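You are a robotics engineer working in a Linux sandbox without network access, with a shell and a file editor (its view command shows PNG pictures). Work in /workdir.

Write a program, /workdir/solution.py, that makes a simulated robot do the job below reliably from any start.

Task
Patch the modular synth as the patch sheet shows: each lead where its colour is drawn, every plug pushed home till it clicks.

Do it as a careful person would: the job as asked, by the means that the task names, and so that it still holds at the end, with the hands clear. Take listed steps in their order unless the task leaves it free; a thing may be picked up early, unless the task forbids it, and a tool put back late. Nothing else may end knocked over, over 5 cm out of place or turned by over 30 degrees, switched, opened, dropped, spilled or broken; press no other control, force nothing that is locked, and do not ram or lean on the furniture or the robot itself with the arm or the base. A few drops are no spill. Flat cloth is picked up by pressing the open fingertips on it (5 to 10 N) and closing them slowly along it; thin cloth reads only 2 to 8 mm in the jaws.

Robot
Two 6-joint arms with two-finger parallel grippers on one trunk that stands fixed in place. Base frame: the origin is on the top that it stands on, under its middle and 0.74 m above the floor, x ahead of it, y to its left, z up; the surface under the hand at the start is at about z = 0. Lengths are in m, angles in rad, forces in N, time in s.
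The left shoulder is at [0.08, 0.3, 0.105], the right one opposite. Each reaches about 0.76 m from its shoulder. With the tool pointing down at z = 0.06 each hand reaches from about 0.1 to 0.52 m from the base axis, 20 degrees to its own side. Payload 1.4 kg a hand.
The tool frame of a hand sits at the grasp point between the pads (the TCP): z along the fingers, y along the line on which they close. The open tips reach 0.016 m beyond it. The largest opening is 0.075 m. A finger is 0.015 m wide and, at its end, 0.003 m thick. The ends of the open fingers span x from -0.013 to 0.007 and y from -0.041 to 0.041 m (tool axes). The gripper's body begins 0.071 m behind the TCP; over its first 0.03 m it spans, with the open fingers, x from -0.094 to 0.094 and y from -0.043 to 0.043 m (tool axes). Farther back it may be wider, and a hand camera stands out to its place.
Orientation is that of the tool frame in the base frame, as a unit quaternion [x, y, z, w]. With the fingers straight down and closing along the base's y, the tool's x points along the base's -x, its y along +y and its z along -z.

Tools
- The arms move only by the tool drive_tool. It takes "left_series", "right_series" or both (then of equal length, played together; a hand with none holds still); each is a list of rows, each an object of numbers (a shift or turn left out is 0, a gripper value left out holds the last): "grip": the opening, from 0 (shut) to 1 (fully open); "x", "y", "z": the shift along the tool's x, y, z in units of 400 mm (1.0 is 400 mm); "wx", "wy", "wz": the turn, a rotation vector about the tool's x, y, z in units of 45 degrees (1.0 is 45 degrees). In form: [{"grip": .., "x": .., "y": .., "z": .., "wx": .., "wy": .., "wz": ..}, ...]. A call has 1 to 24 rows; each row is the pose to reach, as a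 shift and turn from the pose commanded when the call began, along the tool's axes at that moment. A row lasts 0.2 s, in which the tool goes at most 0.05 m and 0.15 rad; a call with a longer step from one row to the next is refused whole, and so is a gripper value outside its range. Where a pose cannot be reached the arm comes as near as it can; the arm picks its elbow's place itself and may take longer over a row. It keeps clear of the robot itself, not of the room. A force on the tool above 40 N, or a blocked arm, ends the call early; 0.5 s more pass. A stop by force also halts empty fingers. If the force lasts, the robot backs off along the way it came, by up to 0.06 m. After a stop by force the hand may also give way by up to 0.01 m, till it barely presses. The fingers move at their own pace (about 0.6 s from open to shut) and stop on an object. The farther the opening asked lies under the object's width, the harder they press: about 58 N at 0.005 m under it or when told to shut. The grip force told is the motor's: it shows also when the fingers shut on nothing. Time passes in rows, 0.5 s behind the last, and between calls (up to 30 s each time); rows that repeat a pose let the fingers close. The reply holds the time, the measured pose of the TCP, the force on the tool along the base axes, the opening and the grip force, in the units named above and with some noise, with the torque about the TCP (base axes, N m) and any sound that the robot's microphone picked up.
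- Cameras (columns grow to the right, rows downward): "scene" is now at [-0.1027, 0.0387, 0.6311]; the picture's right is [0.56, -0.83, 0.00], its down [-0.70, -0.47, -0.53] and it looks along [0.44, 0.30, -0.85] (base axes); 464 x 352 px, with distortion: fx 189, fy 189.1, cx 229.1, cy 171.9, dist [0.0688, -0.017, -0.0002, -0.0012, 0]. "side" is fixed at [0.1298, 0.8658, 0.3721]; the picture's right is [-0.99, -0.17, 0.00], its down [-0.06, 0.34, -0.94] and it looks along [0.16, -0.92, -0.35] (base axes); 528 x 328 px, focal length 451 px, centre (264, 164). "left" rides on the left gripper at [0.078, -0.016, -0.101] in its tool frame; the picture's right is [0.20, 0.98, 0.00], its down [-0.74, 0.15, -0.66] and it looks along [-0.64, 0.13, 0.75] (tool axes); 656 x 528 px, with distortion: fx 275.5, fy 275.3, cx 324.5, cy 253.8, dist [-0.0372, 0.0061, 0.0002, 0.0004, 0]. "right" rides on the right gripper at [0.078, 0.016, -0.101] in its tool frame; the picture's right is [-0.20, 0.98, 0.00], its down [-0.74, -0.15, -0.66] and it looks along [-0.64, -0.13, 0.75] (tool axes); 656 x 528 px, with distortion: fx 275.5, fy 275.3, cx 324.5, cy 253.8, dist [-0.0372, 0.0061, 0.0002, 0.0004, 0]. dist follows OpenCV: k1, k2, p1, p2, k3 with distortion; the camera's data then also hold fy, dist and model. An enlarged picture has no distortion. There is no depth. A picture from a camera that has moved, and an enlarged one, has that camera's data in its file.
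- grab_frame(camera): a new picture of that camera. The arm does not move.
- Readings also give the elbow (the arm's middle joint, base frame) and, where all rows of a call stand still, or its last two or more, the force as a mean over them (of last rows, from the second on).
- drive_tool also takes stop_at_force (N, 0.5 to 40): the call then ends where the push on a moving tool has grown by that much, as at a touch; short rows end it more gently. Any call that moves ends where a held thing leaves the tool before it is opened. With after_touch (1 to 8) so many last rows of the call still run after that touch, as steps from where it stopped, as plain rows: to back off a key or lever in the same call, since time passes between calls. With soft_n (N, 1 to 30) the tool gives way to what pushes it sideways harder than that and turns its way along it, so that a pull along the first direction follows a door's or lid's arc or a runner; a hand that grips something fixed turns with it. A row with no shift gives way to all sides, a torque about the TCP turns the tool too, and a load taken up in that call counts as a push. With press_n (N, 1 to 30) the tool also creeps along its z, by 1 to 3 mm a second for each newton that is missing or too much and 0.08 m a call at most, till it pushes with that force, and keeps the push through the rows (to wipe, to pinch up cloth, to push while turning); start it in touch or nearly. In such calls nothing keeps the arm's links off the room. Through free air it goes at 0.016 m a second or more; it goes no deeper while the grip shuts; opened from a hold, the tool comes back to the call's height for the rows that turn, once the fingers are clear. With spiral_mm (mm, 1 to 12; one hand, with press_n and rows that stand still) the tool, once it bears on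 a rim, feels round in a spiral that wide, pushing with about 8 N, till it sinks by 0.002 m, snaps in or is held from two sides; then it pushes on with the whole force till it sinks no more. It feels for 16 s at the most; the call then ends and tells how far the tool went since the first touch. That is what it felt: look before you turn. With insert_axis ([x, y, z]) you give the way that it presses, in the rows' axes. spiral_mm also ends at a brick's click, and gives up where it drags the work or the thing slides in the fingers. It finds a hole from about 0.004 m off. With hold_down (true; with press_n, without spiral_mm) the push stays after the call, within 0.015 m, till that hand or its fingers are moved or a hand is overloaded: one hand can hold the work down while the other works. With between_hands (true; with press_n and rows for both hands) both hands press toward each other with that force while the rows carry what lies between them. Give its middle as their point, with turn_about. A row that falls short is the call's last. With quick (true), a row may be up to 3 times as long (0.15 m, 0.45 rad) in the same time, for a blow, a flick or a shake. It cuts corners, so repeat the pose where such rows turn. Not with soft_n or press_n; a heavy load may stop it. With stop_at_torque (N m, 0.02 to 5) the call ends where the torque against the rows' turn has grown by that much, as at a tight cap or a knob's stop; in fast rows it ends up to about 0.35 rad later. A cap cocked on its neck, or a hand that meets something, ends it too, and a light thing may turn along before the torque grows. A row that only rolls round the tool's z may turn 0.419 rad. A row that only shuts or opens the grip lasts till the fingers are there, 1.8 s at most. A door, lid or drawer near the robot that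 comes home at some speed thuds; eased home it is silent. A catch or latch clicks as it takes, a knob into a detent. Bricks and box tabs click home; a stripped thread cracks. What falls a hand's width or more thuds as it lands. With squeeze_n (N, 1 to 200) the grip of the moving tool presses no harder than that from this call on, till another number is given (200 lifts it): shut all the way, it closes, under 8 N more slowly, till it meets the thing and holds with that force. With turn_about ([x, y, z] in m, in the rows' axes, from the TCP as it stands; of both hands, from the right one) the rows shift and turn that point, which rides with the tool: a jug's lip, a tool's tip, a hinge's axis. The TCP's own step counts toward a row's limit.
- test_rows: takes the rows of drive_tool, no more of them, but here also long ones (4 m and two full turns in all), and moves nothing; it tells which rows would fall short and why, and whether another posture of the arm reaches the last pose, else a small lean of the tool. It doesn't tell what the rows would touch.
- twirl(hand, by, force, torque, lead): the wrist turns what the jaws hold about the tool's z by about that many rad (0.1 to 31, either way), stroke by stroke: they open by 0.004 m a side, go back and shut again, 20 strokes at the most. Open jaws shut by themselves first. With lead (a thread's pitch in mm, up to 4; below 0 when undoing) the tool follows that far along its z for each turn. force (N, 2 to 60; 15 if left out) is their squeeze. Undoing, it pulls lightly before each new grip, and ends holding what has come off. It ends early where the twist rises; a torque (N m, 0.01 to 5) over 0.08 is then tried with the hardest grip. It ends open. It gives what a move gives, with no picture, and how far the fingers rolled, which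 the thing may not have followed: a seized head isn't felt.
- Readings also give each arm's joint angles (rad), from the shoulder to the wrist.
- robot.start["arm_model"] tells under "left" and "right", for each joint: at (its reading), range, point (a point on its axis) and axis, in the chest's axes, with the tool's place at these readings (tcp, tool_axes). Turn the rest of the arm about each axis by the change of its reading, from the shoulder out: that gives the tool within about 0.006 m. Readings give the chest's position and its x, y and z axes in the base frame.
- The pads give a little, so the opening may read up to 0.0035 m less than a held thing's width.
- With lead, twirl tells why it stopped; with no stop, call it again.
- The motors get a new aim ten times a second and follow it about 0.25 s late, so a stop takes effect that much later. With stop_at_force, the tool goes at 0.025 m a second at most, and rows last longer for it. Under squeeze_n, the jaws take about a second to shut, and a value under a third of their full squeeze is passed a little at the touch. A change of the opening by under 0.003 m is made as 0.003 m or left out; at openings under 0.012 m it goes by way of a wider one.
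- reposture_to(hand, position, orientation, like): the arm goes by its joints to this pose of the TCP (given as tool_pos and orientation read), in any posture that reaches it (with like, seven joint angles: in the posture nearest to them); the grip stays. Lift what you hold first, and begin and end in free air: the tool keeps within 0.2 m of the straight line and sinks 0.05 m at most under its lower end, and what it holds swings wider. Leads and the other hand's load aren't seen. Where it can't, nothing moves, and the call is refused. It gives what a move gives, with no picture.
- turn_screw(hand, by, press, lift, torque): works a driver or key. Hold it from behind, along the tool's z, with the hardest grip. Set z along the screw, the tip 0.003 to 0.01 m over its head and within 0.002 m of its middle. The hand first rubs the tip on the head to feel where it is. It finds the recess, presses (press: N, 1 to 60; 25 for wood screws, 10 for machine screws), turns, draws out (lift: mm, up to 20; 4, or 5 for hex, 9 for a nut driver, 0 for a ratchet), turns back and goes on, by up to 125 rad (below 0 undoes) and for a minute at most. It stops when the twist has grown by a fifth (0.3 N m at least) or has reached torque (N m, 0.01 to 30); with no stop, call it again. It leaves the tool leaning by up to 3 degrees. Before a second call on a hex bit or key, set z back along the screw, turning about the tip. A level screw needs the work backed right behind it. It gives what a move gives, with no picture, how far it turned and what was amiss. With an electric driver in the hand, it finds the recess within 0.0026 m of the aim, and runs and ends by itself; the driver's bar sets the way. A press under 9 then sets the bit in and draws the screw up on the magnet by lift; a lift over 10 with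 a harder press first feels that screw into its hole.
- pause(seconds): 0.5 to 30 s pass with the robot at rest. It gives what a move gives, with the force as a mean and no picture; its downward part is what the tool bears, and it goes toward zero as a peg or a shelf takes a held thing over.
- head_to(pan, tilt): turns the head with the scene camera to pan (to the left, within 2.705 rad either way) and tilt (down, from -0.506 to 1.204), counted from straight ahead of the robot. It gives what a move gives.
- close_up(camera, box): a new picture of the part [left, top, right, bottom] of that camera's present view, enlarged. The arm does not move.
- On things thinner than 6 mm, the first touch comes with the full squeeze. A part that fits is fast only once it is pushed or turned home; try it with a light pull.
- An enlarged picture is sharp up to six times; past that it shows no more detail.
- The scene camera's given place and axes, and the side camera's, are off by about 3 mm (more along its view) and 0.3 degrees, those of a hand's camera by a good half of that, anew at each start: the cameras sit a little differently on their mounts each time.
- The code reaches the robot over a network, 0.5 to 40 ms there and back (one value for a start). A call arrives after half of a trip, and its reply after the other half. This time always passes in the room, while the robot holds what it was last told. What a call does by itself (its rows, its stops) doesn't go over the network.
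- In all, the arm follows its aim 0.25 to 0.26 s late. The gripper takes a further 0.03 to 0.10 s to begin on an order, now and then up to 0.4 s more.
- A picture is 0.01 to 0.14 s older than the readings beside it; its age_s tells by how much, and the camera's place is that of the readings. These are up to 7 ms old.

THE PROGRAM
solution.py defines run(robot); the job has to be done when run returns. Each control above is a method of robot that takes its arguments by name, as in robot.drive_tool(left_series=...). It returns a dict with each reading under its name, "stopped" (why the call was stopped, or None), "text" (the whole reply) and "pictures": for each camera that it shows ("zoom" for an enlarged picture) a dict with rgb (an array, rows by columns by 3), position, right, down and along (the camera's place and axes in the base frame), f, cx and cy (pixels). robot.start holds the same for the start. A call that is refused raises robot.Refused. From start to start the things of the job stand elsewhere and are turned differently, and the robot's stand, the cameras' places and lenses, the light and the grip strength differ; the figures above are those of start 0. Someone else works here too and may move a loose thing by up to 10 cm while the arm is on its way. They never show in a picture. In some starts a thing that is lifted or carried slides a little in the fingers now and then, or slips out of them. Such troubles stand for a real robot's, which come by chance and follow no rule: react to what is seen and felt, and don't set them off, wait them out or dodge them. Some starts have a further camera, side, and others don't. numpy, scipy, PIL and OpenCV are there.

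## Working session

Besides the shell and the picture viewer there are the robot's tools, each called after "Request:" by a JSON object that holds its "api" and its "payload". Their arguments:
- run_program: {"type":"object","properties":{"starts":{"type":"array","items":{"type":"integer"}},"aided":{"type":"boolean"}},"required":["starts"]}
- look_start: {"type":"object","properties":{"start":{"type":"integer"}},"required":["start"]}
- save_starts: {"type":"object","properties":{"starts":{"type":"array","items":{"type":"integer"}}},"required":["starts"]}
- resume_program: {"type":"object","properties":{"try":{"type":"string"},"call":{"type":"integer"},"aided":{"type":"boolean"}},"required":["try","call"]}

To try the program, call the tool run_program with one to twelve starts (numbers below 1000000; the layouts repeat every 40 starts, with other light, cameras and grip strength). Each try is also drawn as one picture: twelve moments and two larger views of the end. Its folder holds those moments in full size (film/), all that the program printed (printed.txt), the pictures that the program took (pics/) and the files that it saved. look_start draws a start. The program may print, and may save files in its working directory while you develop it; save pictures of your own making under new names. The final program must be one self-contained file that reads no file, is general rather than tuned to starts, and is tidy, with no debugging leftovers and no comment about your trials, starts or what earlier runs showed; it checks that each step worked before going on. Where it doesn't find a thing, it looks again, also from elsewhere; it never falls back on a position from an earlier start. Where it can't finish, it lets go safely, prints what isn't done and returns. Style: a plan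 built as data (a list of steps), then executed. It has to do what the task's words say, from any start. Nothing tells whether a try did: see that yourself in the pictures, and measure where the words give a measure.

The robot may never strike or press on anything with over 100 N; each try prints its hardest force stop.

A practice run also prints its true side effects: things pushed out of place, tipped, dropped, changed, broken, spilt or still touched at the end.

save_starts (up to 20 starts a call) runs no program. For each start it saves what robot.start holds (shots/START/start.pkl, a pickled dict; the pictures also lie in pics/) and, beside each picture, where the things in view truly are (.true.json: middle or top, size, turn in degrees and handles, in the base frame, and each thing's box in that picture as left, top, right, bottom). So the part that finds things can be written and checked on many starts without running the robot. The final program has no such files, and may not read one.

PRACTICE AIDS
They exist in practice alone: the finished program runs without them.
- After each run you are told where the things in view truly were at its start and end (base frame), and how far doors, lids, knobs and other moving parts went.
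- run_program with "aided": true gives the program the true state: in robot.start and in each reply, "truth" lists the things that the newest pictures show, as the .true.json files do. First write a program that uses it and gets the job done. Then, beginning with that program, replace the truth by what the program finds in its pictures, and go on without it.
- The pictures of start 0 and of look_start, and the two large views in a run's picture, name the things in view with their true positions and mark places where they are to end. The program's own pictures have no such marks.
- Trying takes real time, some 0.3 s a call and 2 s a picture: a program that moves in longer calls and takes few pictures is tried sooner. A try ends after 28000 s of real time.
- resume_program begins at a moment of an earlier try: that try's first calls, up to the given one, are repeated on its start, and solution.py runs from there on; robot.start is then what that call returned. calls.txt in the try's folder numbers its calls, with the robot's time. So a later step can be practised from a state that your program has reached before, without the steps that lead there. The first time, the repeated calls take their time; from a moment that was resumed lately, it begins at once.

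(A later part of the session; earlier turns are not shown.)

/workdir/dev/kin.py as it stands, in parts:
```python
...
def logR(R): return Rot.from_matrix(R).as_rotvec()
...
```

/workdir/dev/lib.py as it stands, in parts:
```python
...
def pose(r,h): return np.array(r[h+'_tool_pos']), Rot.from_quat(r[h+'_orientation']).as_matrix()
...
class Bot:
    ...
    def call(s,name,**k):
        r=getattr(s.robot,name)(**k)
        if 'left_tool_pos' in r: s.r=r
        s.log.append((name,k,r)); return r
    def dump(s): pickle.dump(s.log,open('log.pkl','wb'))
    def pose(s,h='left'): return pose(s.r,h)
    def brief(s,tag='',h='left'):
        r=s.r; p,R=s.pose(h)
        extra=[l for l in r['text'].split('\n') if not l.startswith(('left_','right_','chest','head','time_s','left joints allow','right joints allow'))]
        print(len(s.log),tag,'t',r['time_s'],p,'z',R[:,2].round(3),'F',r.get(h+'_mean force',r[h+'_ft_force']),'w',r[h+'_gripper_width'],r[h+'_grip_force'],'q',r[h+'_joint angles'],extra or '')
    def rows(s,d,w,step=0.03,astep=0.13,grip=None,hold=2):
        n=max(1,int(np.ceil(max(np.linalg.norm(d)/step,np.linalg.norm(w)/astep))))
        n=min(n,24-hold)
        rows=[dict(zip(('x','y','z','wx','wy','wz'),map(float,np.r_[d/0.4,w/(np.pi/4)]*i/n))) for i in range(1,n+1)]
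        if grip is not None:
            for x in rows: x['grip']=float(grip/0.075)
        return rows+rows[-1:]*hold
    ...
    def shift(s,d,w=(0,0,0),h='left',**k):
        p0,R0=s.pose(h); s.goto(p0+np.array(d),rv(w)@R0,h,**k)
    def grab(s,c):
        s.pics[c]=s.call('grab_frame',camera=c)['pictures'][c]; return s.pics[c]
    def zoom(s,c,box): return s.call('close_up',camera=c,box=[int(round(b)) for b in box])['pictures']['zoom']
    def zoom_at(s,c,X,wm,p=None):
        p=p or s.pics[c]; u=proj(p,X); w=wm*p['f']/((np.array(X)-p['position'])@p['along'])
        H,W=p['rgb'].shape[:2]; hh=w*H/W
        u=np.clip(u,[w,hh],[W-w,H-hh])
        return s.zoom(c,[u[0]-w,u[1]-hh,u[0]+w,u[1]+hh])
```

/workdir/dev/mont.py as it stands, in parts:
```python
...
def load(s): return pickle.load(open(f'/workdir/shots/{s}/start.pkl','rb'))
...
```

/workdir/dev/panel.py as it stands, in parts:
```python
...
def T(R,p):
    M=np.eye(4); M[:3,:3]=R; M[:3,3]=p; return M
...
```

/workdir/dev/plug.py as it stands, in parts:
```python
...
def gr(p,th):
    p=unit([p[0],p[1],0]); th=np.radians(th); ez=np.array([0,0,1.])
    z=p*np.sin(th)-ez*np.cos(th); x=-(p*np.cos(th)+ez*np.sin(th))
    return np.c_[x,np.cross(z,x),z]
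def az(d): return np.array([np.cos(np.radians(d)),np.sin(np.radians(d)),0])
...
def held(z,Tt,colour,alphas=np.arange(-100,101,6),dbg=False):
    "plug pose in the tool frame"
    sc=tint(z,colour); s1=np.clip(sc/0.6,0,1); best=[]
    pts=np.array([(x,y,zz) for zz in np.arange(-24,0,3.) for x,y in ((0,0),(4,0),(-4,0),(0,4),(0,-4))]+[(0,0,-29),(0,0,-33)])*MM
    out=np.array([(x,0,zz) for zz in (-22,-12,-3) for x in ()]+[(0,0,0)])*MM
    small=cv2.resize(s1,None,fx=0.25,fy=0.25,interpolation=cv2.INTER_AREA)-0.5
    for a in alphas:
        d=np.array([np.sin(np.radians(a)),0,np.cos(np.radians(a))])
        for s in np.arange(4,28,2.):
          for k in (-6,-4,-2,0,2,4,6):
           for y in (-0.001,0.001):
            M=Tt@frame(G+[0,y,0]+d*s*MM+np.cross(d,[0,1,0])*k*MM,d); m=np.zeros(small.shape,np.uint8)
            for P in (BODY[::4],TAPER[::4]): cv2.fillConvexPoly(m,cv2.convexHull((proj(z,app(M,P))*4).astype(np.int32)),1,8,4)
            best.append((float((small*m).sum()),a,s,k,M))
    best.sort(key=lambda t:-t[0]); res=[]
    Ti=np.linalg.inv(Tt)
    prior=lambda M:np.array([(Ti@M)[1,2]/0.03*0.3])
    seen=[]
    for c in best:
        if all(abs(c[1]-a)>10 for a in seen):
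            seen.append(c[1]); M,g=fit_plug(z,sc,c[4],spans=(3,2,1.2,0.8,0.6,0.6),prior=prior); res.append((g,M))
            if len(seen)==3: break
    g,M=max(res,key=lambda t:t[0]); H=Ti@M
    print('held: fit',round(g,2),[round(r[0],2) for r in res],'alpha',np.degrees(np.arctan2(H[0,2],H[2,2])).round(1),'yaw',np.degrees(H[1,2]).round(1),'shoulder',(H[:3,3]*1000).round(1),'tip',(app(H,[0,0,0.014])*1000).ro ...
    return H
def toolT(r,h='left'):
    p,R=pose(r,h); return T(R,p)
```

View /workdir/dev/v/a.png

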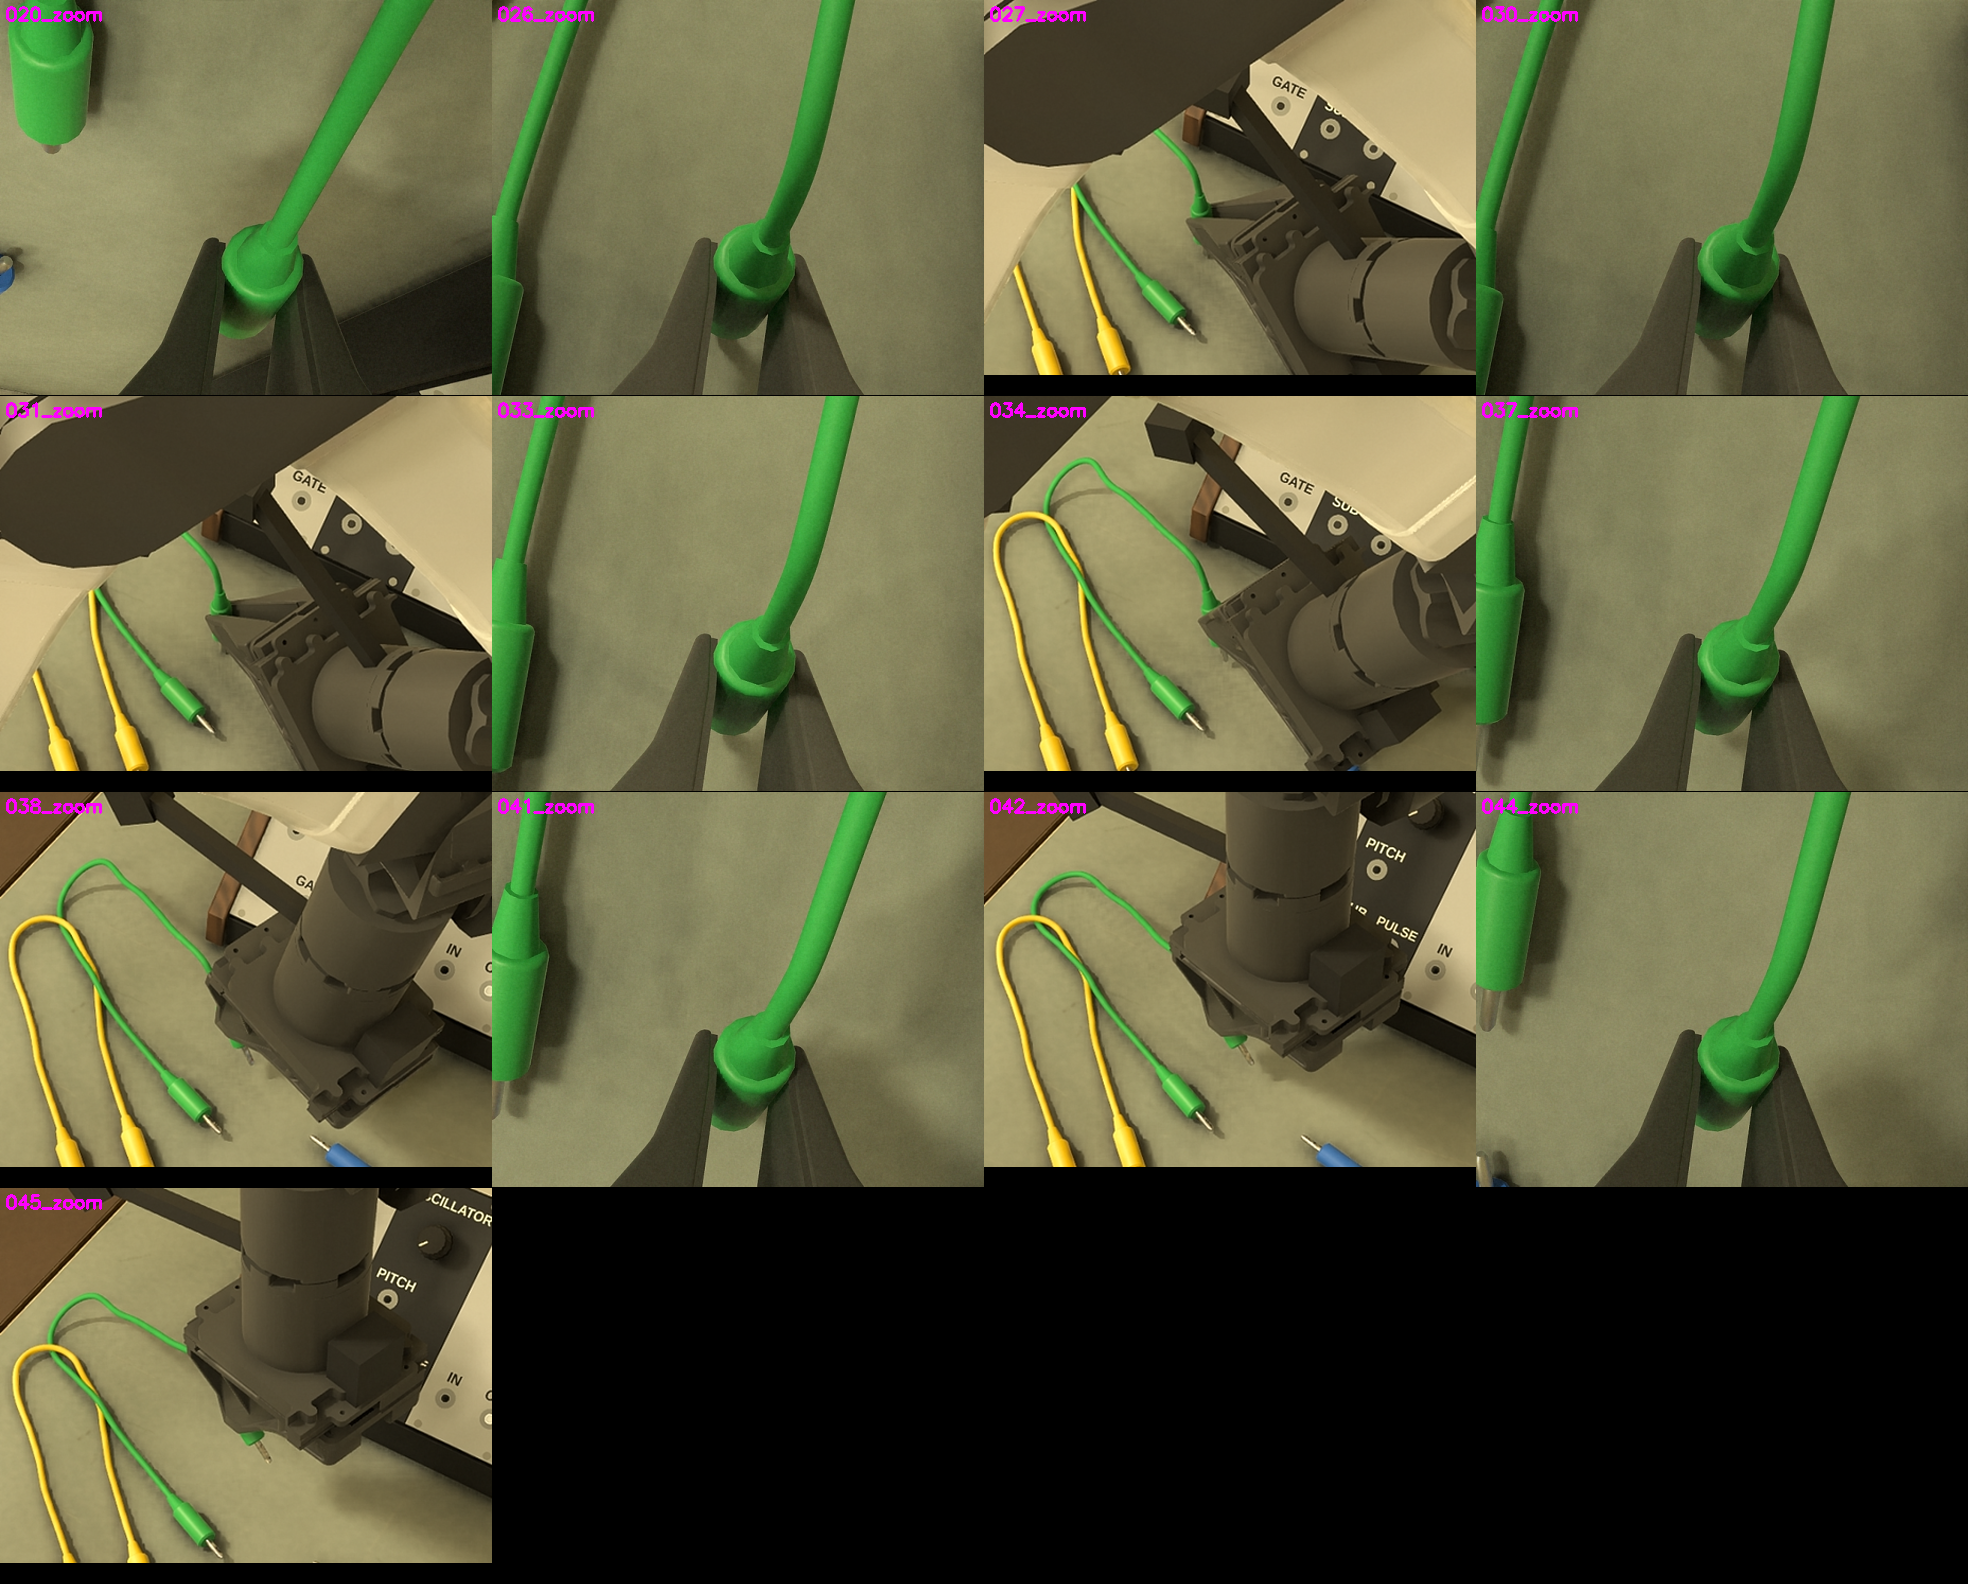

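```bash
cd /workdir; sed -n 14,30p runs/008_start0/calls.txt; python3 - <<'EOF'
s=open('/workdir/dev/plug.py').read()
s=s.replace("prior=lambda M:np.array([(Ti@M)[1,2]/0.03*0.3])","""def prior(M):
        H=Ti@M; d=G-H[:3,3]; return np.array([H[1,2]/0.02*0.3,(d[1])/0.001*0.1,np.cross(d,H[:3,2])[1]/0.003*0.2])""")
open('/workdir/dev/plug.py','w').write(s)
EOF
cat > solution.py <<'EOF'
import sys; sys.path.insert(0,'/workdir/dev')
from plug import *
from mont import load
def run(robot):
    b=Bot(robot); st=load(0)
    def look(side=True):
        z=b.zoom('left',[250,135,400,256]); H=held(z,toolT(b.r),'green')
        if side: b.zoom_at('scene',b.pose()[0]+[0,0,0.02],0.13,b.pics['scene'])
        return H
    b.grab('scene'); p=az(-108)
    for k in range(3): b.shift([0,0,-0.002])
    look(False)
    for k in range(4):
        ax=b.pose()[1][:,1]
        sg=np.sign(logR(gr(p,0)@gr(p,-44).T)@ax)
        R=b.pose()[1]
        b.call('drive_tool',left_series=b.rows(R.T@[0,0,-0.001],np.array([0,sg*np.radians(13),0]),astep=0.04),turn_about=list(G)); b.brief('vault')
        look(k==3)
    b.shift([0,0,0.03]); look()
    b.dump()
EOF
```

```text
14 15.0 s close_up
15 16.7 s drive_tool
16 16.7 s grab_frame
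17 16.8 s close_up
18 20.7 s drive_tool
19 23.0 s drive_tool
20 24.1 s drive_tool
21 25.2 s drive_tool
22 25.3 s close_up
23 26.9 s close_up
24 28.6 s drive_tool
25 28.6 s close_up
26 30.3 s close_up
27 32.4 s drive_tool
28 32.4 s close_up
29 33.9 s close_up
30 36.0 s drive_tool
```

Request:
{"api": "resume_program", "payload": {"try": "runs/008_start0", "call": 24}}

```text
start 0: the program ran to its end; ended at 50 s after 17 calls; force stops 0; side effects: modular green lead b is still touched; picture: runs/009_start0/film.png
truly, at the start (base frame, m): yellow synth lead middle [0.24, 0.356, 0.004]; yellow patch plug middle [0.201, 0.257, 0.006], turned -11.0 degrees; yellow patch plug middle [0.237, 0.252, 0.006], turned -9.0 degrees; red synth lead middle [0.263, -0.039, 0.009]; red patch plug middle [0.219, 0.056, 0.006], turned -7.0 degrees; red patch plug middle [0.256, 0.067, 0.006], turned -173.0 degrees; blue synth lead middle [0.252, 0.047, 0.003]; blue patch plug middle [0.249, 0.153, 0.006], turned 6.0 degrees; blue patch plug middle [0.287, 0.147, 0.006], turned 69.0 degrees; green synth lead middle [0.288, 0.379, 0.003]; green patch plug middle [0.287, 0.274, 0.006], turned -172.0 degrees; green patch plug middle [0.325, 0.279, 0.006], turned 15.0 degrees; sequencer knob middle [0.446, 0.255, 0.103], turned to 141.3 degrees (shut 0.0, open 270.0); oscillator knob middle [0.448, 0.199, 0.103], turned to 0.0 degrees (shut 0.0, open 270.0); black piano key middle [0.448, -0.27, 0.014], turned -89.0 degrees; black piano key middle [0.443, -0.229, 0.014], turned -90.0 degrees
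truly, at the end (base frame, m): yellow synth lead middle [0.284, 0.332, 0.003]; yellow patch plug middle [0.203, 0.266, 0.006], turned -34.0 degrees; yellow patch plug middle [0.229, 0.242, 0.006], turned -39.0 degrees; red synth lead middle [0.263, -0.039, 0.009]; red patch plug middle [0.219, 0.056, 0.006], turned -7.0 degrees; red patch plug middle [0.256, 0.067, 0.006], turned -173.0 degrees; blue synth lead middle [0.252, 0.047, 0.003]; blue patch plug middle [0.249, 0.153, 0.006], turned 6.0 degrees; blue patch plug middle [0.287, 0.147, 0.006], turned 69.0 degrees; green synth lead middle [0.333, 0.328, 0.022]; green patch plug middle [0.275, 0.237, 0.006], turned 158.0 degrees; green patch plug middle [0.316, 0.236, 0.045], turned -126.0 degrees; black piano key middle [0.448, -0.27, 0.014], turned -89.0 degrees; black piano key middle [0.443, -0.229, 0.014], turned -90.0 degrees; sequencer knob middle [0.446, 0.255, 0.103], turned to 141.3 degrees (shut 0.0, open 270.0); oscillator knob middle [0.448, 0.199, 0.103], turned to 0.0 degrees (shut 0.0, open 270.0)
truly, parts that move: sequencer knob turns from 0 (shut) to 270 (open) degrees: 141.3 at the start, 141.3 to 141.3 on the way, 141.3 at the end; oscillator knob turns from 0 (shut) to 270 (open) degrees: 0 at the start, 0 to 0 on the way, 0 at the end
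2  t 29.7 [0.3191 0.2328 0.0419] z [ 0.235  0.681 -0.694] F [-0.12, -0.22, 0.24] w 0.0104 23.9 q [0.784, 0.415, 0.0, 2.051, 1.101, 2.278, -0.967] 
3  t 30.8 [0.3191 0.2329 0.0419] z [ 0.235  0.681 -0.694] F [0.37, -0.09, 0.64] w 0.0104 23.8 q [0.784, 0.415, 0.0, 2.051, 1.101, 2.278, -0.967] 
4  t 31.9 [0.3191 0.2329 0.0418] z [ 0.235  0.681 -0.694] F [0.4, -0.34, 1.68] w 0.0104 24.1 q [0.784, 0.415, 0.0, 2.051, 1.1, 2.278, -0.967] 
held: fit 0.59 [np.float64(0.57), np.float64(0.59), np.float64(0.59)] alpha -33.1 yaw 2.8 shoulder [-9.2  2.1 36. ] tip [-16.8   2.8  47.7]
6 vault t 35.5 [0.3185 0.2365 0.0411] z [ 0.178  0.544 -0.82 ] F [1.01, -1.91, 0.68] w 0.0104 23.7 q [0.714, 0.281, 0.0, 2.094, 1.03, 2.126, -1.115] 
held: fit 0.64 [np.float64(0.57), np.float64(0.64), np.float64(0.51)] alpha -32.6 yaw 2.7 shoulder [-9.3  2.  36.2] tip [-16.8   2.6  48. ]
8 vault t 39.1 [0.3185 0.2374 0.0386] z [ 0.106  0.349 -0.931] F [1.22, -1.86, 0.55] w 0.0104 23.5 q [0.609, 0.161, 0.0, 2.122, 0.979, 1.923, -1.267] 
held: fit 0.62 [np.float64(0.62), np.float64(0.59), np.float64(0.51)] alpha -51.5 yaw 0.1 shoulder [-12.2  -0.3  25.4] tip [-23.2  -0.3  34.1]
10 vault t 42.6 [0.3177 0.2385 0.0363] z [ 0.023  0.122 -0.992] F [1.36, -1.8, 0.01] w 0.0104 23.3 q [0.475, 0.077, 0.0, 2.136, 0.965, 1.689, -1.421] 
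held: fit 0.58 [np.float64(0.49), np.float64(0.58), np.float64(0.44)] alpha -51.4 yaw 0.1 shoulder [-12.2  -0.1  25.7] tip [-23.1  -0.1  34.4]
12 vault t 46.2 [0.3191 0.241  0.0308] z [-0.049 -0.092 -0.995] F [1.2, -0.78, -0.66] w 0.0104 23.7 q [0.325, 0.056, 0.0, 2.136, 0.967, 1.468, -1.562] 
held: fit 0.59 [np.float64(0.59), np.float64(0.49), np.float64(0.45)] alpha -51.3 yaw -0.0 shoulder [-12.   -0.1  25.6] tip [-22.9  -0.1  34.4]
15  t 48.9 [0.3181 0.2416 0.0592] z [-0.041 -0.096 -0.994] F [-0.25, -0.64, -1.31] w 0.0104 23.5 q [0.323, 0.007, 0.0, 2.068, 1.073, 1.466, -1.564] 
held: fit 0.59 [np.float64(0.59), np.float64(0.44), np.float64(0.46)] alpha -51.2 yaw 0.0 shoulder [-11.7  -0.2  25.7] tip [-22.7  -0.2  34.5]
```

```bash
cd /workdir; ls; ls dev; cat dev/kin.py dev/lib.py
```

```text
dev
pics
runs
shots
solution.py
start0
__pycache__
c1.py
c2.py
c3.py
c4.py
c5.py
k1.py
kin.py
lay.py
lib.py
mont.py
panel.py
pics.py
plug.py
show.py
v
import numpy as np
from scipy.spatial.transform import Rotation as Rot
def unit(v):
    v=np.asarray(v,float); return v/np.linalg.norm(v)
def rv(v): return Rot.from_rotvec(v).as_matrix()
def logR(R): return Rot.from_matrix(R).as_rotvec()
class Kin:
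    def __init__(s,start,hand):
        m=start['arm_model'][hand]; s.idx=[0,1,3,4,5,6]
        s.at=np.array(m['at'])[s.idx]; s.lim=np.array(m['range'])[s.idx]
        c=np.array(start['chest position'])
        s.pt=np.array(m['point'])[s.idx]+c; s.ax=np.array([unit(m['axis'][i]) for i in s.idx])
        s.tcp=np.array(m['tcp'])+c; s.R0=Rot.from_matrix(np.array(m['tool_axes']).T).as_matrix()
    def fk(s,q,full=False):
        R=np.eye(3); t=np.zeros(3); P=[];A=[]
        for i in range(6):
            P.append(R@s.pt[i]+t); A.append(R@s.ax[i])
            Ri=rv(s.ax[i]*(q[i]-s.at[i])); t=t+R@(s.pt[i]-Ri@s.pt[i]); R=R@Ri
        p=R@s.tcp+t
        if full: return p,R@s.R0,np.array(P),np.array(A)
        return p,R@s.R0
    def ik(s,p,R,q0=None,clip=False):
        q=np.array(s.at if q0 is None else q0,float)
        for it in range(60):
            pp,RR,P,A=s.fk(q,True)
            e=np.r_[p-pp,0.2*logR(R@RR.T)]
            if np.linalg.norm(e)<1e-5: break
            J=np.r_[np.cross(A,pp-P).T,0.2*A.T]
            dq=J.T@np.linalg.solve(J@J.T+1e-5*np.eye(6),e)
            q=q+dq*min(1,0.4/np.abs(dq).max())
            if clip: q=np.clip(q,s.lim[:,0],s.lim[:,1])
        q[5]=(q[5]+np.pi)%(2*np.pi)-np.pi
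        m=np.minimum(q-s.lim[:,0],s.lim[:,1]-q)
        return q,np.linalg.norm(e),m
def tool_for(p,d,alpha):
    "plug direction p, side d on which the body stands"
    p=unit(p); d=unit(d-p*(d@p))
    z=p*np.cos(alpha)-d*np.sin(alpha); x=p*np.sin(alpha)+d*np.cos(alpha)
    return np.c_[x,np.cross(z,x),z]
import numpy as np, pickle, cv2
from scipy.spatial.transform import Rotation as Rot
from kin import *
np.set_printoptions(precision=4,suppress=True,linewidth=160)
DOWN=np.diag([-1.,1,-1])
def Rz(d): return rv([0,0,np.radians(d)])
def Ry(d): return rv([0,np.radians(d),0])
def Rx(d): return rv([np.radians(d),0,0])
def pose(r,h): return np.array(r[h+'_tool_pos']), Rot.from_quat(r[h+'_orientation']).as_matrix()
def camR(p): 
    return Rot.from_matrix(np.c_[p['right'],p['down'],p['along']]).as_matrix()
def proj(p,X):
    d=(np.asarray(X,float)-p['position'])@camR(p)
    x=d[...,:2]/d[...,2:]
    if 'dist' in p:
        k=p['dist']; r2=(x**2).sum(-1,keepdims=True); a,b=x[...,:1],x[...,1:]
        x=x*(1+k[0]*r2+k[1]*r2**2)+np.concatenate([2*k[2]*a*b+k[3]*(r2+2*a*a),k[2]*(r2+2*b*b)+2*k[3]*a*b],-1)
    return x*[p['f'],p.get('fy',p['f'])]+[p['cx'],p['cy']]
def rays(p,uv):
    uv=np.asarray(uv,float); K=np.array([[p['f'],0,p['cx']],[0,p.get('fy',p['f']),p['cy']],[0,0,1]])
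    x=cv2.undistortPoints(uv.reshape(-1,1,2),K,np.asarray(p.get('dist',np.zeros(5)),float)).reshape(uv.shape)
    return np.concatenate([x,np.ones(x.shape[:-1]+(1,))],-1)@camR(p).T
def onz(p,uv,z):
    d=rays(p,uv); return p['position']+d*((z-p['position'][2])/d[...,2:])
class Bot:
    def __init__(s,robot):
        s.robot=robot; s.r=robot.start; s.log=[]; s.pics={}
    def call(s,name,**k):
        r=getattr(s.robot,name)(**k)
        if 'left_tool_pos' in r: s.r=r
        s.log.append((name,k,r)); return r
    def dump(s): pickle.dump(s.log,open('log.pkl','wb'))
    def pose(s,h='left'): return pose(s.r,h)
    def brief(s,tag='',h='left'):
        r=s.r; p,R=s.pose(h)
        extra=[l for l in r['text'].split('\n') if not l.startswith(('left_','right_','chest','head','time_s','left joints allow','right joints allow'))]
        print(len(s.log),tag,'t',r['time_s'],p,'z',R[:,2].round(3),'F',r.get(h+'_mean force',r[h+'_ft_force']),'w',r[h+'_gripper_width'],r[h+'_grip_force'],'q',r[h+'_joint angles'],extra or '')
    def rows(s,d,w,step=0.03,astep=0.13,grip=None,hold=2):
        n=max(1,int(np.ceil(max(np.linalg.norm(d)/step,np.linalg.norm(w)/astep))))
        n=min(n,24-hold)
        rows=[dict(zip(('x','y','z','wx','wy','wz'),map(float,np.r_[d/0.4,w/(np.pi/4)]*i/n))) for i in range(1,n+1)]
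        if grip is not None:
            for x in rows: x['grip']=float(grip/0.075)
        return rows+rows[-1:]*hold
    def goto(s,p,R,h='left',grip=None,step=0.03,astep=0.13,hold=2,tag='',**k):
        p0,R0=s.pose(h)
        s.call('drive_tool',**{h+'_series':s.rows(R0.T@(np.array(p)-p0),logR(R0.T@R),step,astep,grip,hold)},**k); s.brief(tag,h)
    def shift(s,d,w=(0,0,0),h='left',**k):
        p0,R0=s.pose(h); s.goto(p0+np.array(d),rv(w)@R0,h,**k)
    def grab(s,c):
        s.pics[c]=s.call('grab_frame',camera=c)['pictures'][c]; return s.pics[c]
    def zoom(s,c,box): return s.call('close_up',camera=c,box=[int(round(b)) for b in box])['pictures']['zoom']
    def zoom_at(s,c,X,wm,p=None):
        p=p or s.pics[c]; u=proj(p,X); w=wm*p['f']/((np.array(X)-p['position'])@p['along'])
        H,W=p['rgb'].shape[:2]; hh=w*H/W
        u=np.clip(u,[w,hh],[W-w,H-hh])
        return s.zoom(c,[u[0]-w,u[1]-hh,u[0]+w,u[1]+hh])
```

```bash
cd /workdir; cat dev/panel.py dev/plug.py; cat solution.py; cat dev/mont.py dev/pics.py dev/show.py
```

```text
from lib import *
from scipy import ndimage as ndi
MM=1e-3
JACKS={'sequencer pitch':(-123,-6),'oscillator pitch':(-67,-6),'filter cutoff':(11,-6),'wobbler sine':(67,-6),
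 'sequencer gate':(-101,-42),'oscillator sub':(-69.5,-42),'oscillator pulse':(-42.5,-42),'filter in':(-13.5,-42),
 'filter out':(13.5,-42),'wobbler ramp':(56,-42),'output in':(112,-42)}
SCREWS=[(m+du,v) for m in range(-112,113,56) for du in (-21,21) for v in (-61,61)]
def is_dark(u): return (abs(u)>28)&(abs(u)<84)
def panel_edges():
    E=[]
    for u in (-84,-28,28,84):
        for v in np.arange(-60,61,3.): s=1 if is_dark(u-1) else -1; E.append((u+0.4*s,v,s,0,1.0,-1))
    for u in np.arange(-136,137,3.):
        if not is_dark(u) and min(abs(abs(u)-28),abs(abs(u)-84))>2: E+= [(u,-64,0,1,0.5,-2),(u,64,0,-1,0.5,-3)]
    for k,(c,r,n) in enumerate([(c,5.7,16) for c in JACKS.values()]+[(c,2.3,8) for c in SCREWS]):
        s=-1 if is_dark(c[0]) else 1
        for a in np.arange(n)*2*np.pi/n: E.append((c[0]+r*np.cos(a),c[1]+r*np.sin(a),s*np.cos(a),s*np.sin(a),1.0,k))
    return np.array(E)
EDGES=panel_edges()
def T(R,p):
    M=np.eye(4); M[:3,:3]=R; M[:3,3]=p; return M
def app(M,X): return np.asarray(X,float)@M[:3,:3].T+M[:3,3]
def step(x): return T(rv(x[3:]),x[:3])
def flat(uv): 
    uv=np.asarray(uv,float); return np.concatenate([uv*MM,np.zeros(uv.shape[:-1]+(1,))],-1)
def sample(img,uv,border=0):
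    uv=uv.astype(np.float32)
    return cv2.remap(img,uv[...,0],uv[...,1],cv2.INTER_LINEAR,borderValue=border)
def template(s):
    u,v=np.meshgrid(np.arange(-146,146,s)+s/2,np.arange(70,-70,-s)-s/2)
    t=np.where(is_dark(u)|(abs(u)>140)|(abs(v)>64),0.15,1.0)
    for c in JACKS.values(): t[np.hypot(u-c[0],v-c[1])<5.7]=0.7
    for m in range(-112,113,56): t[np.hypot(u-m,v-32)<9]=0.1
    return t.astype(np.float32)
def coarse(p,M,reach=45,s=2.0,turns=(-6,-3,0,3,6),scales=(0.92,1,1.08)):
    g=cv2.GaussianBlur(np.log(p['rgb'].astype(np.float32).mean(2)+12),(0,0),0.8)
    t=template(s); best=(-9,)
    def grad(a): 
        a=cv2.GaussianBlur(a,(0,0),1.0); return cv2.Sobel(a,-1,1,0)/8,cv2.Sobel(a,-1,0,1)/8
    tx,ty=grad(t); n=int(reach/s)
    u,v=np.meshgrid(np.arange(-146-n*s,146+n*s,s)+s/2,np.arange(70+n*s,-70-n*s,-s)-s/2)
    for a in turns:
      for k in scales:
        Ma=M@T(Rz(a),0); uv=proj(p,app(Ma,flat(np.dstack([u,v])*k)))
        gx,gy=grad(sample(g,uv,np.nan)); m=np.hypot(gx,gy)+0.06
        c=sum(cv2.matchTemplate(np.nan_to_num(x/m),y,cv2.TM_CCORR) for x,y in ((gx,tx),(gy,ty)))/np.hypot(tx,ty).sum()
        _,sc,_,(i,j)=cv2.minMaxLoc(c)
        if sc>best[0]:
            B=Ma@T(np.eye(3),flat([(i-n)*s*k,-(j-n)*s*k])); B[:3,3]=p['position']+(B[:3,3]-p['position'])/k
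            best=(sc,B)
    return best[1],best[0]
def refine(p,M,spans=(7,5,3,2,1.2,1.0),dbg=False,E=None):
    E=EDGES if E is None else E
    rgb=p['rgb'].astype(np.float32); g=cv2.GaussianBlur(rgb.mean(2),(0,0),0.6)
    X=flat(E[:,:2]); N=flat(E[:,2:4])
    for span in spans:
        t=np.linspace(-span,span,41); dt=t[1]-t[0]
        uv=proj(p,app(M,X[:,None]+N[:,None]*t[None,:,None]))
        prof=sample(g,uv,np.nan); d=np.gradient(ndi.gaussian_filter1d(prof,0.3/dt,axis=1,mode='nearest'),axis=1)/dt
        ok=~np.isnan(d).any(1); d=np.nan_to_num(d); rel=d/(np.nan_to_num(prof).mean(1,keepdims=True)+20)
        i=np.clip((d*np.exp(-0.5*(t/span)**2)).argmax(1),1,39); r=np.arange(len(i))
        a,b,c=d[r,i-1],d[r,i],d[r,i+1]
        ok&=(b>=a)&(b>=c)&(rel[r,i]>0.04)
        off=t[i]+dt*np.clip(0.5*(a-c)/np.minimum(a-2*b+c,-1e-6),-1,1)
        hit=proj(p,app(M,X+N*off[:,None])); tan=proj(p,app(M,X+N*off[:,None]+np.cross(N,[0,0,1])*0.3))-hit
        nrm=np.c_[tan[:,1],-tan[:,0]]/np.linalg.norm(tan,axis=1,keepdims=True)
        px=np.linalg.norm(uv[:,-1]-uv[:,0],axis=1)/(2*span)
        f=lambda M_:((proj(p,app(M_,X))-hit)*nrm).sum(1)/np.median(px[ok])
        for it in range(6):
            e=f(M); J=np.stack([(f(M@step(np.eye(6)[k]*1e-5))-e)/1e-5 for k in range(6)],1)
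            w=ok*E[:,4]*np.minimum(rel[r,i]/0.15,1)/(1+(e/(span*0.25))**2)**2
            M=M@step(-np.linalg.solve(J.T@(J*w[:,None])+np.diag([1e3]*3+[10]*3),J.T@(w*e)))
    e=f(M); good=ok&(abs(e)<0.4)
    if dbg: return M,good,hit,off
    return M,good
def synth_guess(x,y,yaw): 
    U=Rz(yaw)@np.array([0,-1.,0]); V=Rz(yaw)@unit([1,0,1])
    return T(np.c_[U,V,np.cross(U,V)],[x,y,0.0754])
def camT(p): return T(camR(p),p['position'])
from panel import *
def balanced(rgb):
    f=rgb.astype(np.float32)+4
    g=f[::4,::4].reshape(-1,3); l=np.log(g/g[:,1:2]); 
    c=np.array([0.03,0,-0.35])
    for r in (0.3,0.2,0.15):
        m=(np.linalg.norm(l-c,axis=1)<r)&(g[:,1]>35)&(g.max(1)<250)
        if m.sum()>30: c=np.median(l[m],0)
    return f/np.exp(c).astype(np.float32)
def tint(p,colour):
    f=balanced(p['rgb']); r,g,b=cv2.split(cv2.GaussianBlur(f,(0,0),0.7)); top=np.maximum(np.maximum(r,g),b)+12
    if colour=='red': s=(r-np.maximum(g,b))/top/0.68
    elif colour=='green': s=(g-np.maximum(r,b))/top/0.52
    elif colour=='blue': s=(b-np.maximum(r,g*0.9))/top/0.6
    else: s=(g-b-2*np.maximum(0,0.7*r-g)-2*np.maximum(0,g-r))/top/0.5
    return np.clip(s,0,1.2)
def ring(z,r,n=48):
    a=np.arange(n)*2*np.pi/n; return np.c_[r*np.cos(a),r*np.sin(a),np.full(n,z)]*MM
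BODY=np.vstack([ring(0,5.2),ring(-0.8,5.95),ring(-25.2,5.95),ring(-26,5.2)])
TAPER=np.vstack([ring(-26,4.1),ring(-36,2.6)])
PIN=np.vstack([ring(0,1.75),ring(12.5,1.75),ring(14,0.6)])
def frame(p,z):
    z=unit(z); x=unit(np.cross([0.3,0.9,0.2] if abs(z[1])<0.8 else [1,0,0],z)); return T(np.c_[x,np.cross(z,x),z],p)
def outline(p,M,n=140):
    parts=[]
    for P in (BODY,TAPER):
        uv=proj(p,app(M,P)).astype(np.float32); i=cv2.convexHull(uv,returnPoints=False)[:,0]; parts.append((P[i],uv[i]))
    X=[];N=[];K=[]
    gap=cv2.arcLength(parts[0][1],True)/n
    for k,(P,uv) in enumerate(parts):
        e=np.roll(uv,-1,0)-uv; L=np.linalg.norm(e,axis=1); c=np.r_[0,np.cumsum(L)]
        s=np.arange(0,c[-1]-1e-3,gap); j=np.searchsorted(c,s,side='right')-1
        x=P[j]+(np.roll(P,-1,0)-P)[j]*((s-c[j])/L[j])[:,None]
        nr=np.c_[e[j,1],-e[j,0]]/L[j,None]; q=proj(p,app(M,x))
        keep=np.array([cv2.pointPolygonTest(parts[1-k][1],tuple(map(float,a)),True)<-gap for a in q])&(x[:,2]>-35*MM)
        X.append(x[keep]);N.append(nr[keep])
    return np.vstack(X),np.vstack(N)
def fit_plug(p,score,M,spans=(4,3,2,1.2,0.8,0.6),prior=None,dbg=False):
    rgb=cv2.GaussianBlur(p['rgb'].astype(np.float32),(0,0),0.7)
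    for span in spans:
        X,N=outline(p,M); px=p['f']*MM/((M[:3,3]-p['position'])@p['along'])
        half=max(span*px,2.5); t=np.linspace(-half,half,41); dt=t[1]-t[0]
        q=proj(p,app(M,X)); line=q[:,None]+N[:,None]*t[None,:,None]
        s=sample(score,line,np.nan); ok=~np.isnan(s).any(1); s=np.clip(np.nan_to_num(s),0,1)
        k=max(1,int(round(max(1.5,0.3*px)/dt))); sp=np.pad(s,((0,0),(k,k)),mode='edge'); drop=sp[:,:-2*k]-sp[:,2*k:]
        i=(ndi.gaussian_filter1d(drop,k/2,axis=1)*np.exp(-0.5*(t/half)**2)).argmax(1); r=np.arange(len(i))
        ok&=(drop[r,i]>0.25)&(i>0)&(i<40)
        g=(np.gradient(sample(rgb,line),axis=1)**2).sum(2)*(abs(t[None]-t[i][:,None])<=max(2,0.25*px))
        off=(g**2@t)/((g**2).sum(1)+1e-9)
        hit=q+N*off[:,None]
        def f(M_):
            e=((proj(p,app(M_,X))-hit)*N).sum(1)/px
            return np.r_[e,prior(M_)] if prior else e
        for it in range(5):
            e=f(M); J=np.stack([(f(M@step(np.eye(6)[k]*1e-5))-e)/1e-5 for k in range(5)],1)
            w=np.ones(len(e)); w[:len(X)]=ok/(1+(e[:len(X)]/(0.3*span))**2)**2
            M=M@step(np.r_[-np.linalg.solve(J.T@(J*w[:,None])+np.diag([3e3]*3+[3]*2),J.T@(w*e)),0])
    e=f(M)[:len(X)]; good=ok&(abs(e)<0.3)
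    if dbg: return M,good,hit,e
    return M,good.mean()
def draw_plug(im,p,M,col=(255,0,255)):
    for P in (BODY,TAPER,PIN):
        cv2.polylines(im,[(cv2.convexHull(proj(p,app(M,P)).astype(np.float32))*16).astype(np.int32)],True,col,1,cv2.LINE_AA,4)
def gr(p,th):
    p=unit([p[0],p[1],0]); th=np.radians(th); ez=np.array([0,0,1.])
    z=p*np.sin(th)-ez*np.cos(th); x=-(p*np.cos(th)+ez*np.sin(th))
    return np.c_[x,np.cross(z,x),z]
def az(d): return np.array([np.cos(np.radians(d)),np.sin(np.radians(d)),0])
G=np.array([0.002,0,0.012])
def held(z,Tt,colour,alphas=np.arange(-100,101,6),dbg=False):
    "plug pose in the tool frame"
    sc=tint(z,colour); s1=np.clip(sc/0.6,0,1); best=[]
    pts=np.array([(x,y,zz) for zz in np.arange(-24,0,3.) for x,y in ((0,0),(4,0),(-4,0),(0,4),(0,-4))]+[(0,0,-29),(0,0,-33)])*MM
    out=np.array([(x,0,zz) for zz in (-22,-12,-3) for x in ()]+[(0,0,0)])*MM
    small=cv2.resize(s1,None,fx=0.25,fy=0.25,interpolation=cv2.INTER_AREA)-0.5
    for a in alphas:
        d=np.array([np.sin(np.radians(a)),0,np.cos(np.radians(a))])
        for s in np.arange(4,28,2.):
          for k in (-6,-4,-2,0,2,4,6):
           for y in (-0.001,0.001):
            M=Tt@frame(G+[0,y,0]+d*s*MM+np.cross(d,[0,1,0])*k*MM,d); m=np.zeros(small.shape,np.uint8)
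            for P in (BODY[::4],TAPER[::4]): cv2.fillConvexPoly(m,cv2.convexHull((proj(z,app(M,P))*4).astype(np.int32)),1,8,4)
            best.append((float((small*m).sum()),a,s,k,M))
    best.sort(key=lambda t:-t[0]); res=[]
    Ti=np.linalg.inv(Tt)
    def prior(M):
        H=Ti@M; d=G-H[:3,3]; return np.array([H[1,2]/0.02*0.3,(d[1])/0.001*0.1,np.cross(d,H[:3,2])[1]/0.003*0.2])
    seen=[]
    for c in best:
        if all(abs(c[1]-a)>10 for a in seen):
            seen.append(c[1]); M,g=fit_plug(z,sc,c[4],spans=(3,2,1.2,0.8,0.6,0.6),prior=prior); res.append((g,M))
            if len(seen)==3: break
    g,M=max(res,key=lambda t:t[0]); H=Ti@M
    print('held: fit',round(g,2),[round(r[0],2) for r in res],'alpha',np.degrees(np.arctan2(H[0,2],H[2,2])).round(1),'yaw',np.degrees(H[1,2]).round(1),'shoulder',(H[:3,3]*1000).round(1),'tip',(app(H,[0,0,0.014])*1000).round(1))
    return H
def toolT(r,h='left'):
    p,R=pose(r,h); return T(R,p)
import sys; sys.path.insert(0,'/workdir/dev')
from plug import *
from mont import load
def run(robot):
    b=Bot(robot); st=load(0)
    def look(side=True):
        z=b.zoom('left',[250,135,400,256]); H=held(z,toolT(b.r),'green')
        if side: b.zoom_at('scene',b.pose()[0]+[0,0,0.02],0.13,b.pics['scene'])
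        return H
    b.grab('scene'); p=az(-108)
    for k in range(3): b.shift([0,0,-0.002])
    look(False)
    for k in range(4):
        ax=b.pose()[1][:,1]
        sg=np.sign(logR(gr(p,0)@gr(p,-44).T)@ax)
        R=b.pose()[1]
        b.call('drive_tool',left_series=b.rows(R.T@[0,0,-0.001],np.array([0,sg*np.radians(13),0]),astep=0.04),turn_about=list(G)); b.brief('vault')
        look(k==3)
    b.shift([0,0,0.03]); look()
    b.dump()
import pickle, numpy as np, cv2, sys
def load(s): return pickle.load(open(f'/workdir/shots/{s}/start.pkl','rb'))
def mont(imgs, cols, size=None, labels=None):
    out=[]
    for i,im in enumerate(imgs):
        if size: 
            s=min(size[0]/im.shape[1], size[1]/im.shape[0])
            im=cv2.resize(im,None,fx=s,fy=s,interpolation=cv2.INTER_CUBIC if s>1 else cv2.INTER_AREA)
            c=np.zeros((size[1],size[0],3),np.uint8); c[:im.shape[0],:im.shape[1]]=im[:size[1],:size[0]]; im=c
        else: im=im.copy()
        if labels: cv2.putText(im,str(labels[i]),(5,20),cv2.FONT_HERSHEY_SIMPLEX,0.6,(255,0,255),2)
        out.append(im)
    while len(out)%cols: out.append(np.zeros_like(out[0]))
    return np.vstack([np.hstack(out[i:i+cols]) for i in range(0,len(out),cols)])
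def save(p,im): cv2.imwrite(p,cv2.cvtColor(im,cv2.COLOR_RGB2BGR))
if __name__=='__main__':
    for k in range(0,40,12):
        ss=list(range(k,min(40,k+12)))
        save(f'/workdir/dev/v/scene_{k}.png',mont([load(s)['pictures']['scene']['rgb'] for s in ss],4,(464,352),ss))
    for s in range(40):
        d=load(s); print(s,{c:(p['rgb'].shape[:2],p['f']) for c,p in d['pictures'].items()}, d['head pan, tilt'], d['left_tool_pos'], d['right_tool_pos'], d['chest position'])
import json,glob,cv2,numpy as np,pickle
def rundir(r): return sorted(glob.glob(f'/workdir/runs/{int(r):03d}_*'))[0]
def pic(r,name):
    d=rundir(r); f=glob.glob(f'{d}/pics/{name}*.json'); f=[x for x in f if 'true' not in x][0]
    p=json.load(open(f)); p={k:(np.array(v) if isinstance(v,list) else v) for k,v in p.items()}
    p['rgb']=cv2.imread(f[:-5]+'.png')[:,:,::-1].copy(); return p
def log(r): return pickle.load(open(rundir(r)+'/log.pkl','rb'))
import sys,glob
from mont import *
# show.py run pattern cols w h [start end]
run,pat,cols,w,h=sys.argv[1],sys.argv[2],int(sys.argv[3]),int(sys.argv[4]),int(sys.argv[5])
d=glob.glob(f'/workdir/runs/{run}*')[0]
fs=sorted(sum([glob.glob(f'{d}/{p}') for p in pat.split(',')],[]))
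fs=[f for f in fs if not f.endswith('.json')]
if len(sys.argv)>6: fs=fs[int(sys.argv[6]):int(sys.argv[7])]
save('/workdir/dev/v/a.png',mont([cv2.imread(f)[:,:,::-1] for f in fs],cols,(w,h),[f.split('/')[-1][:-4] for f in fs]))
print(len(fs))
```

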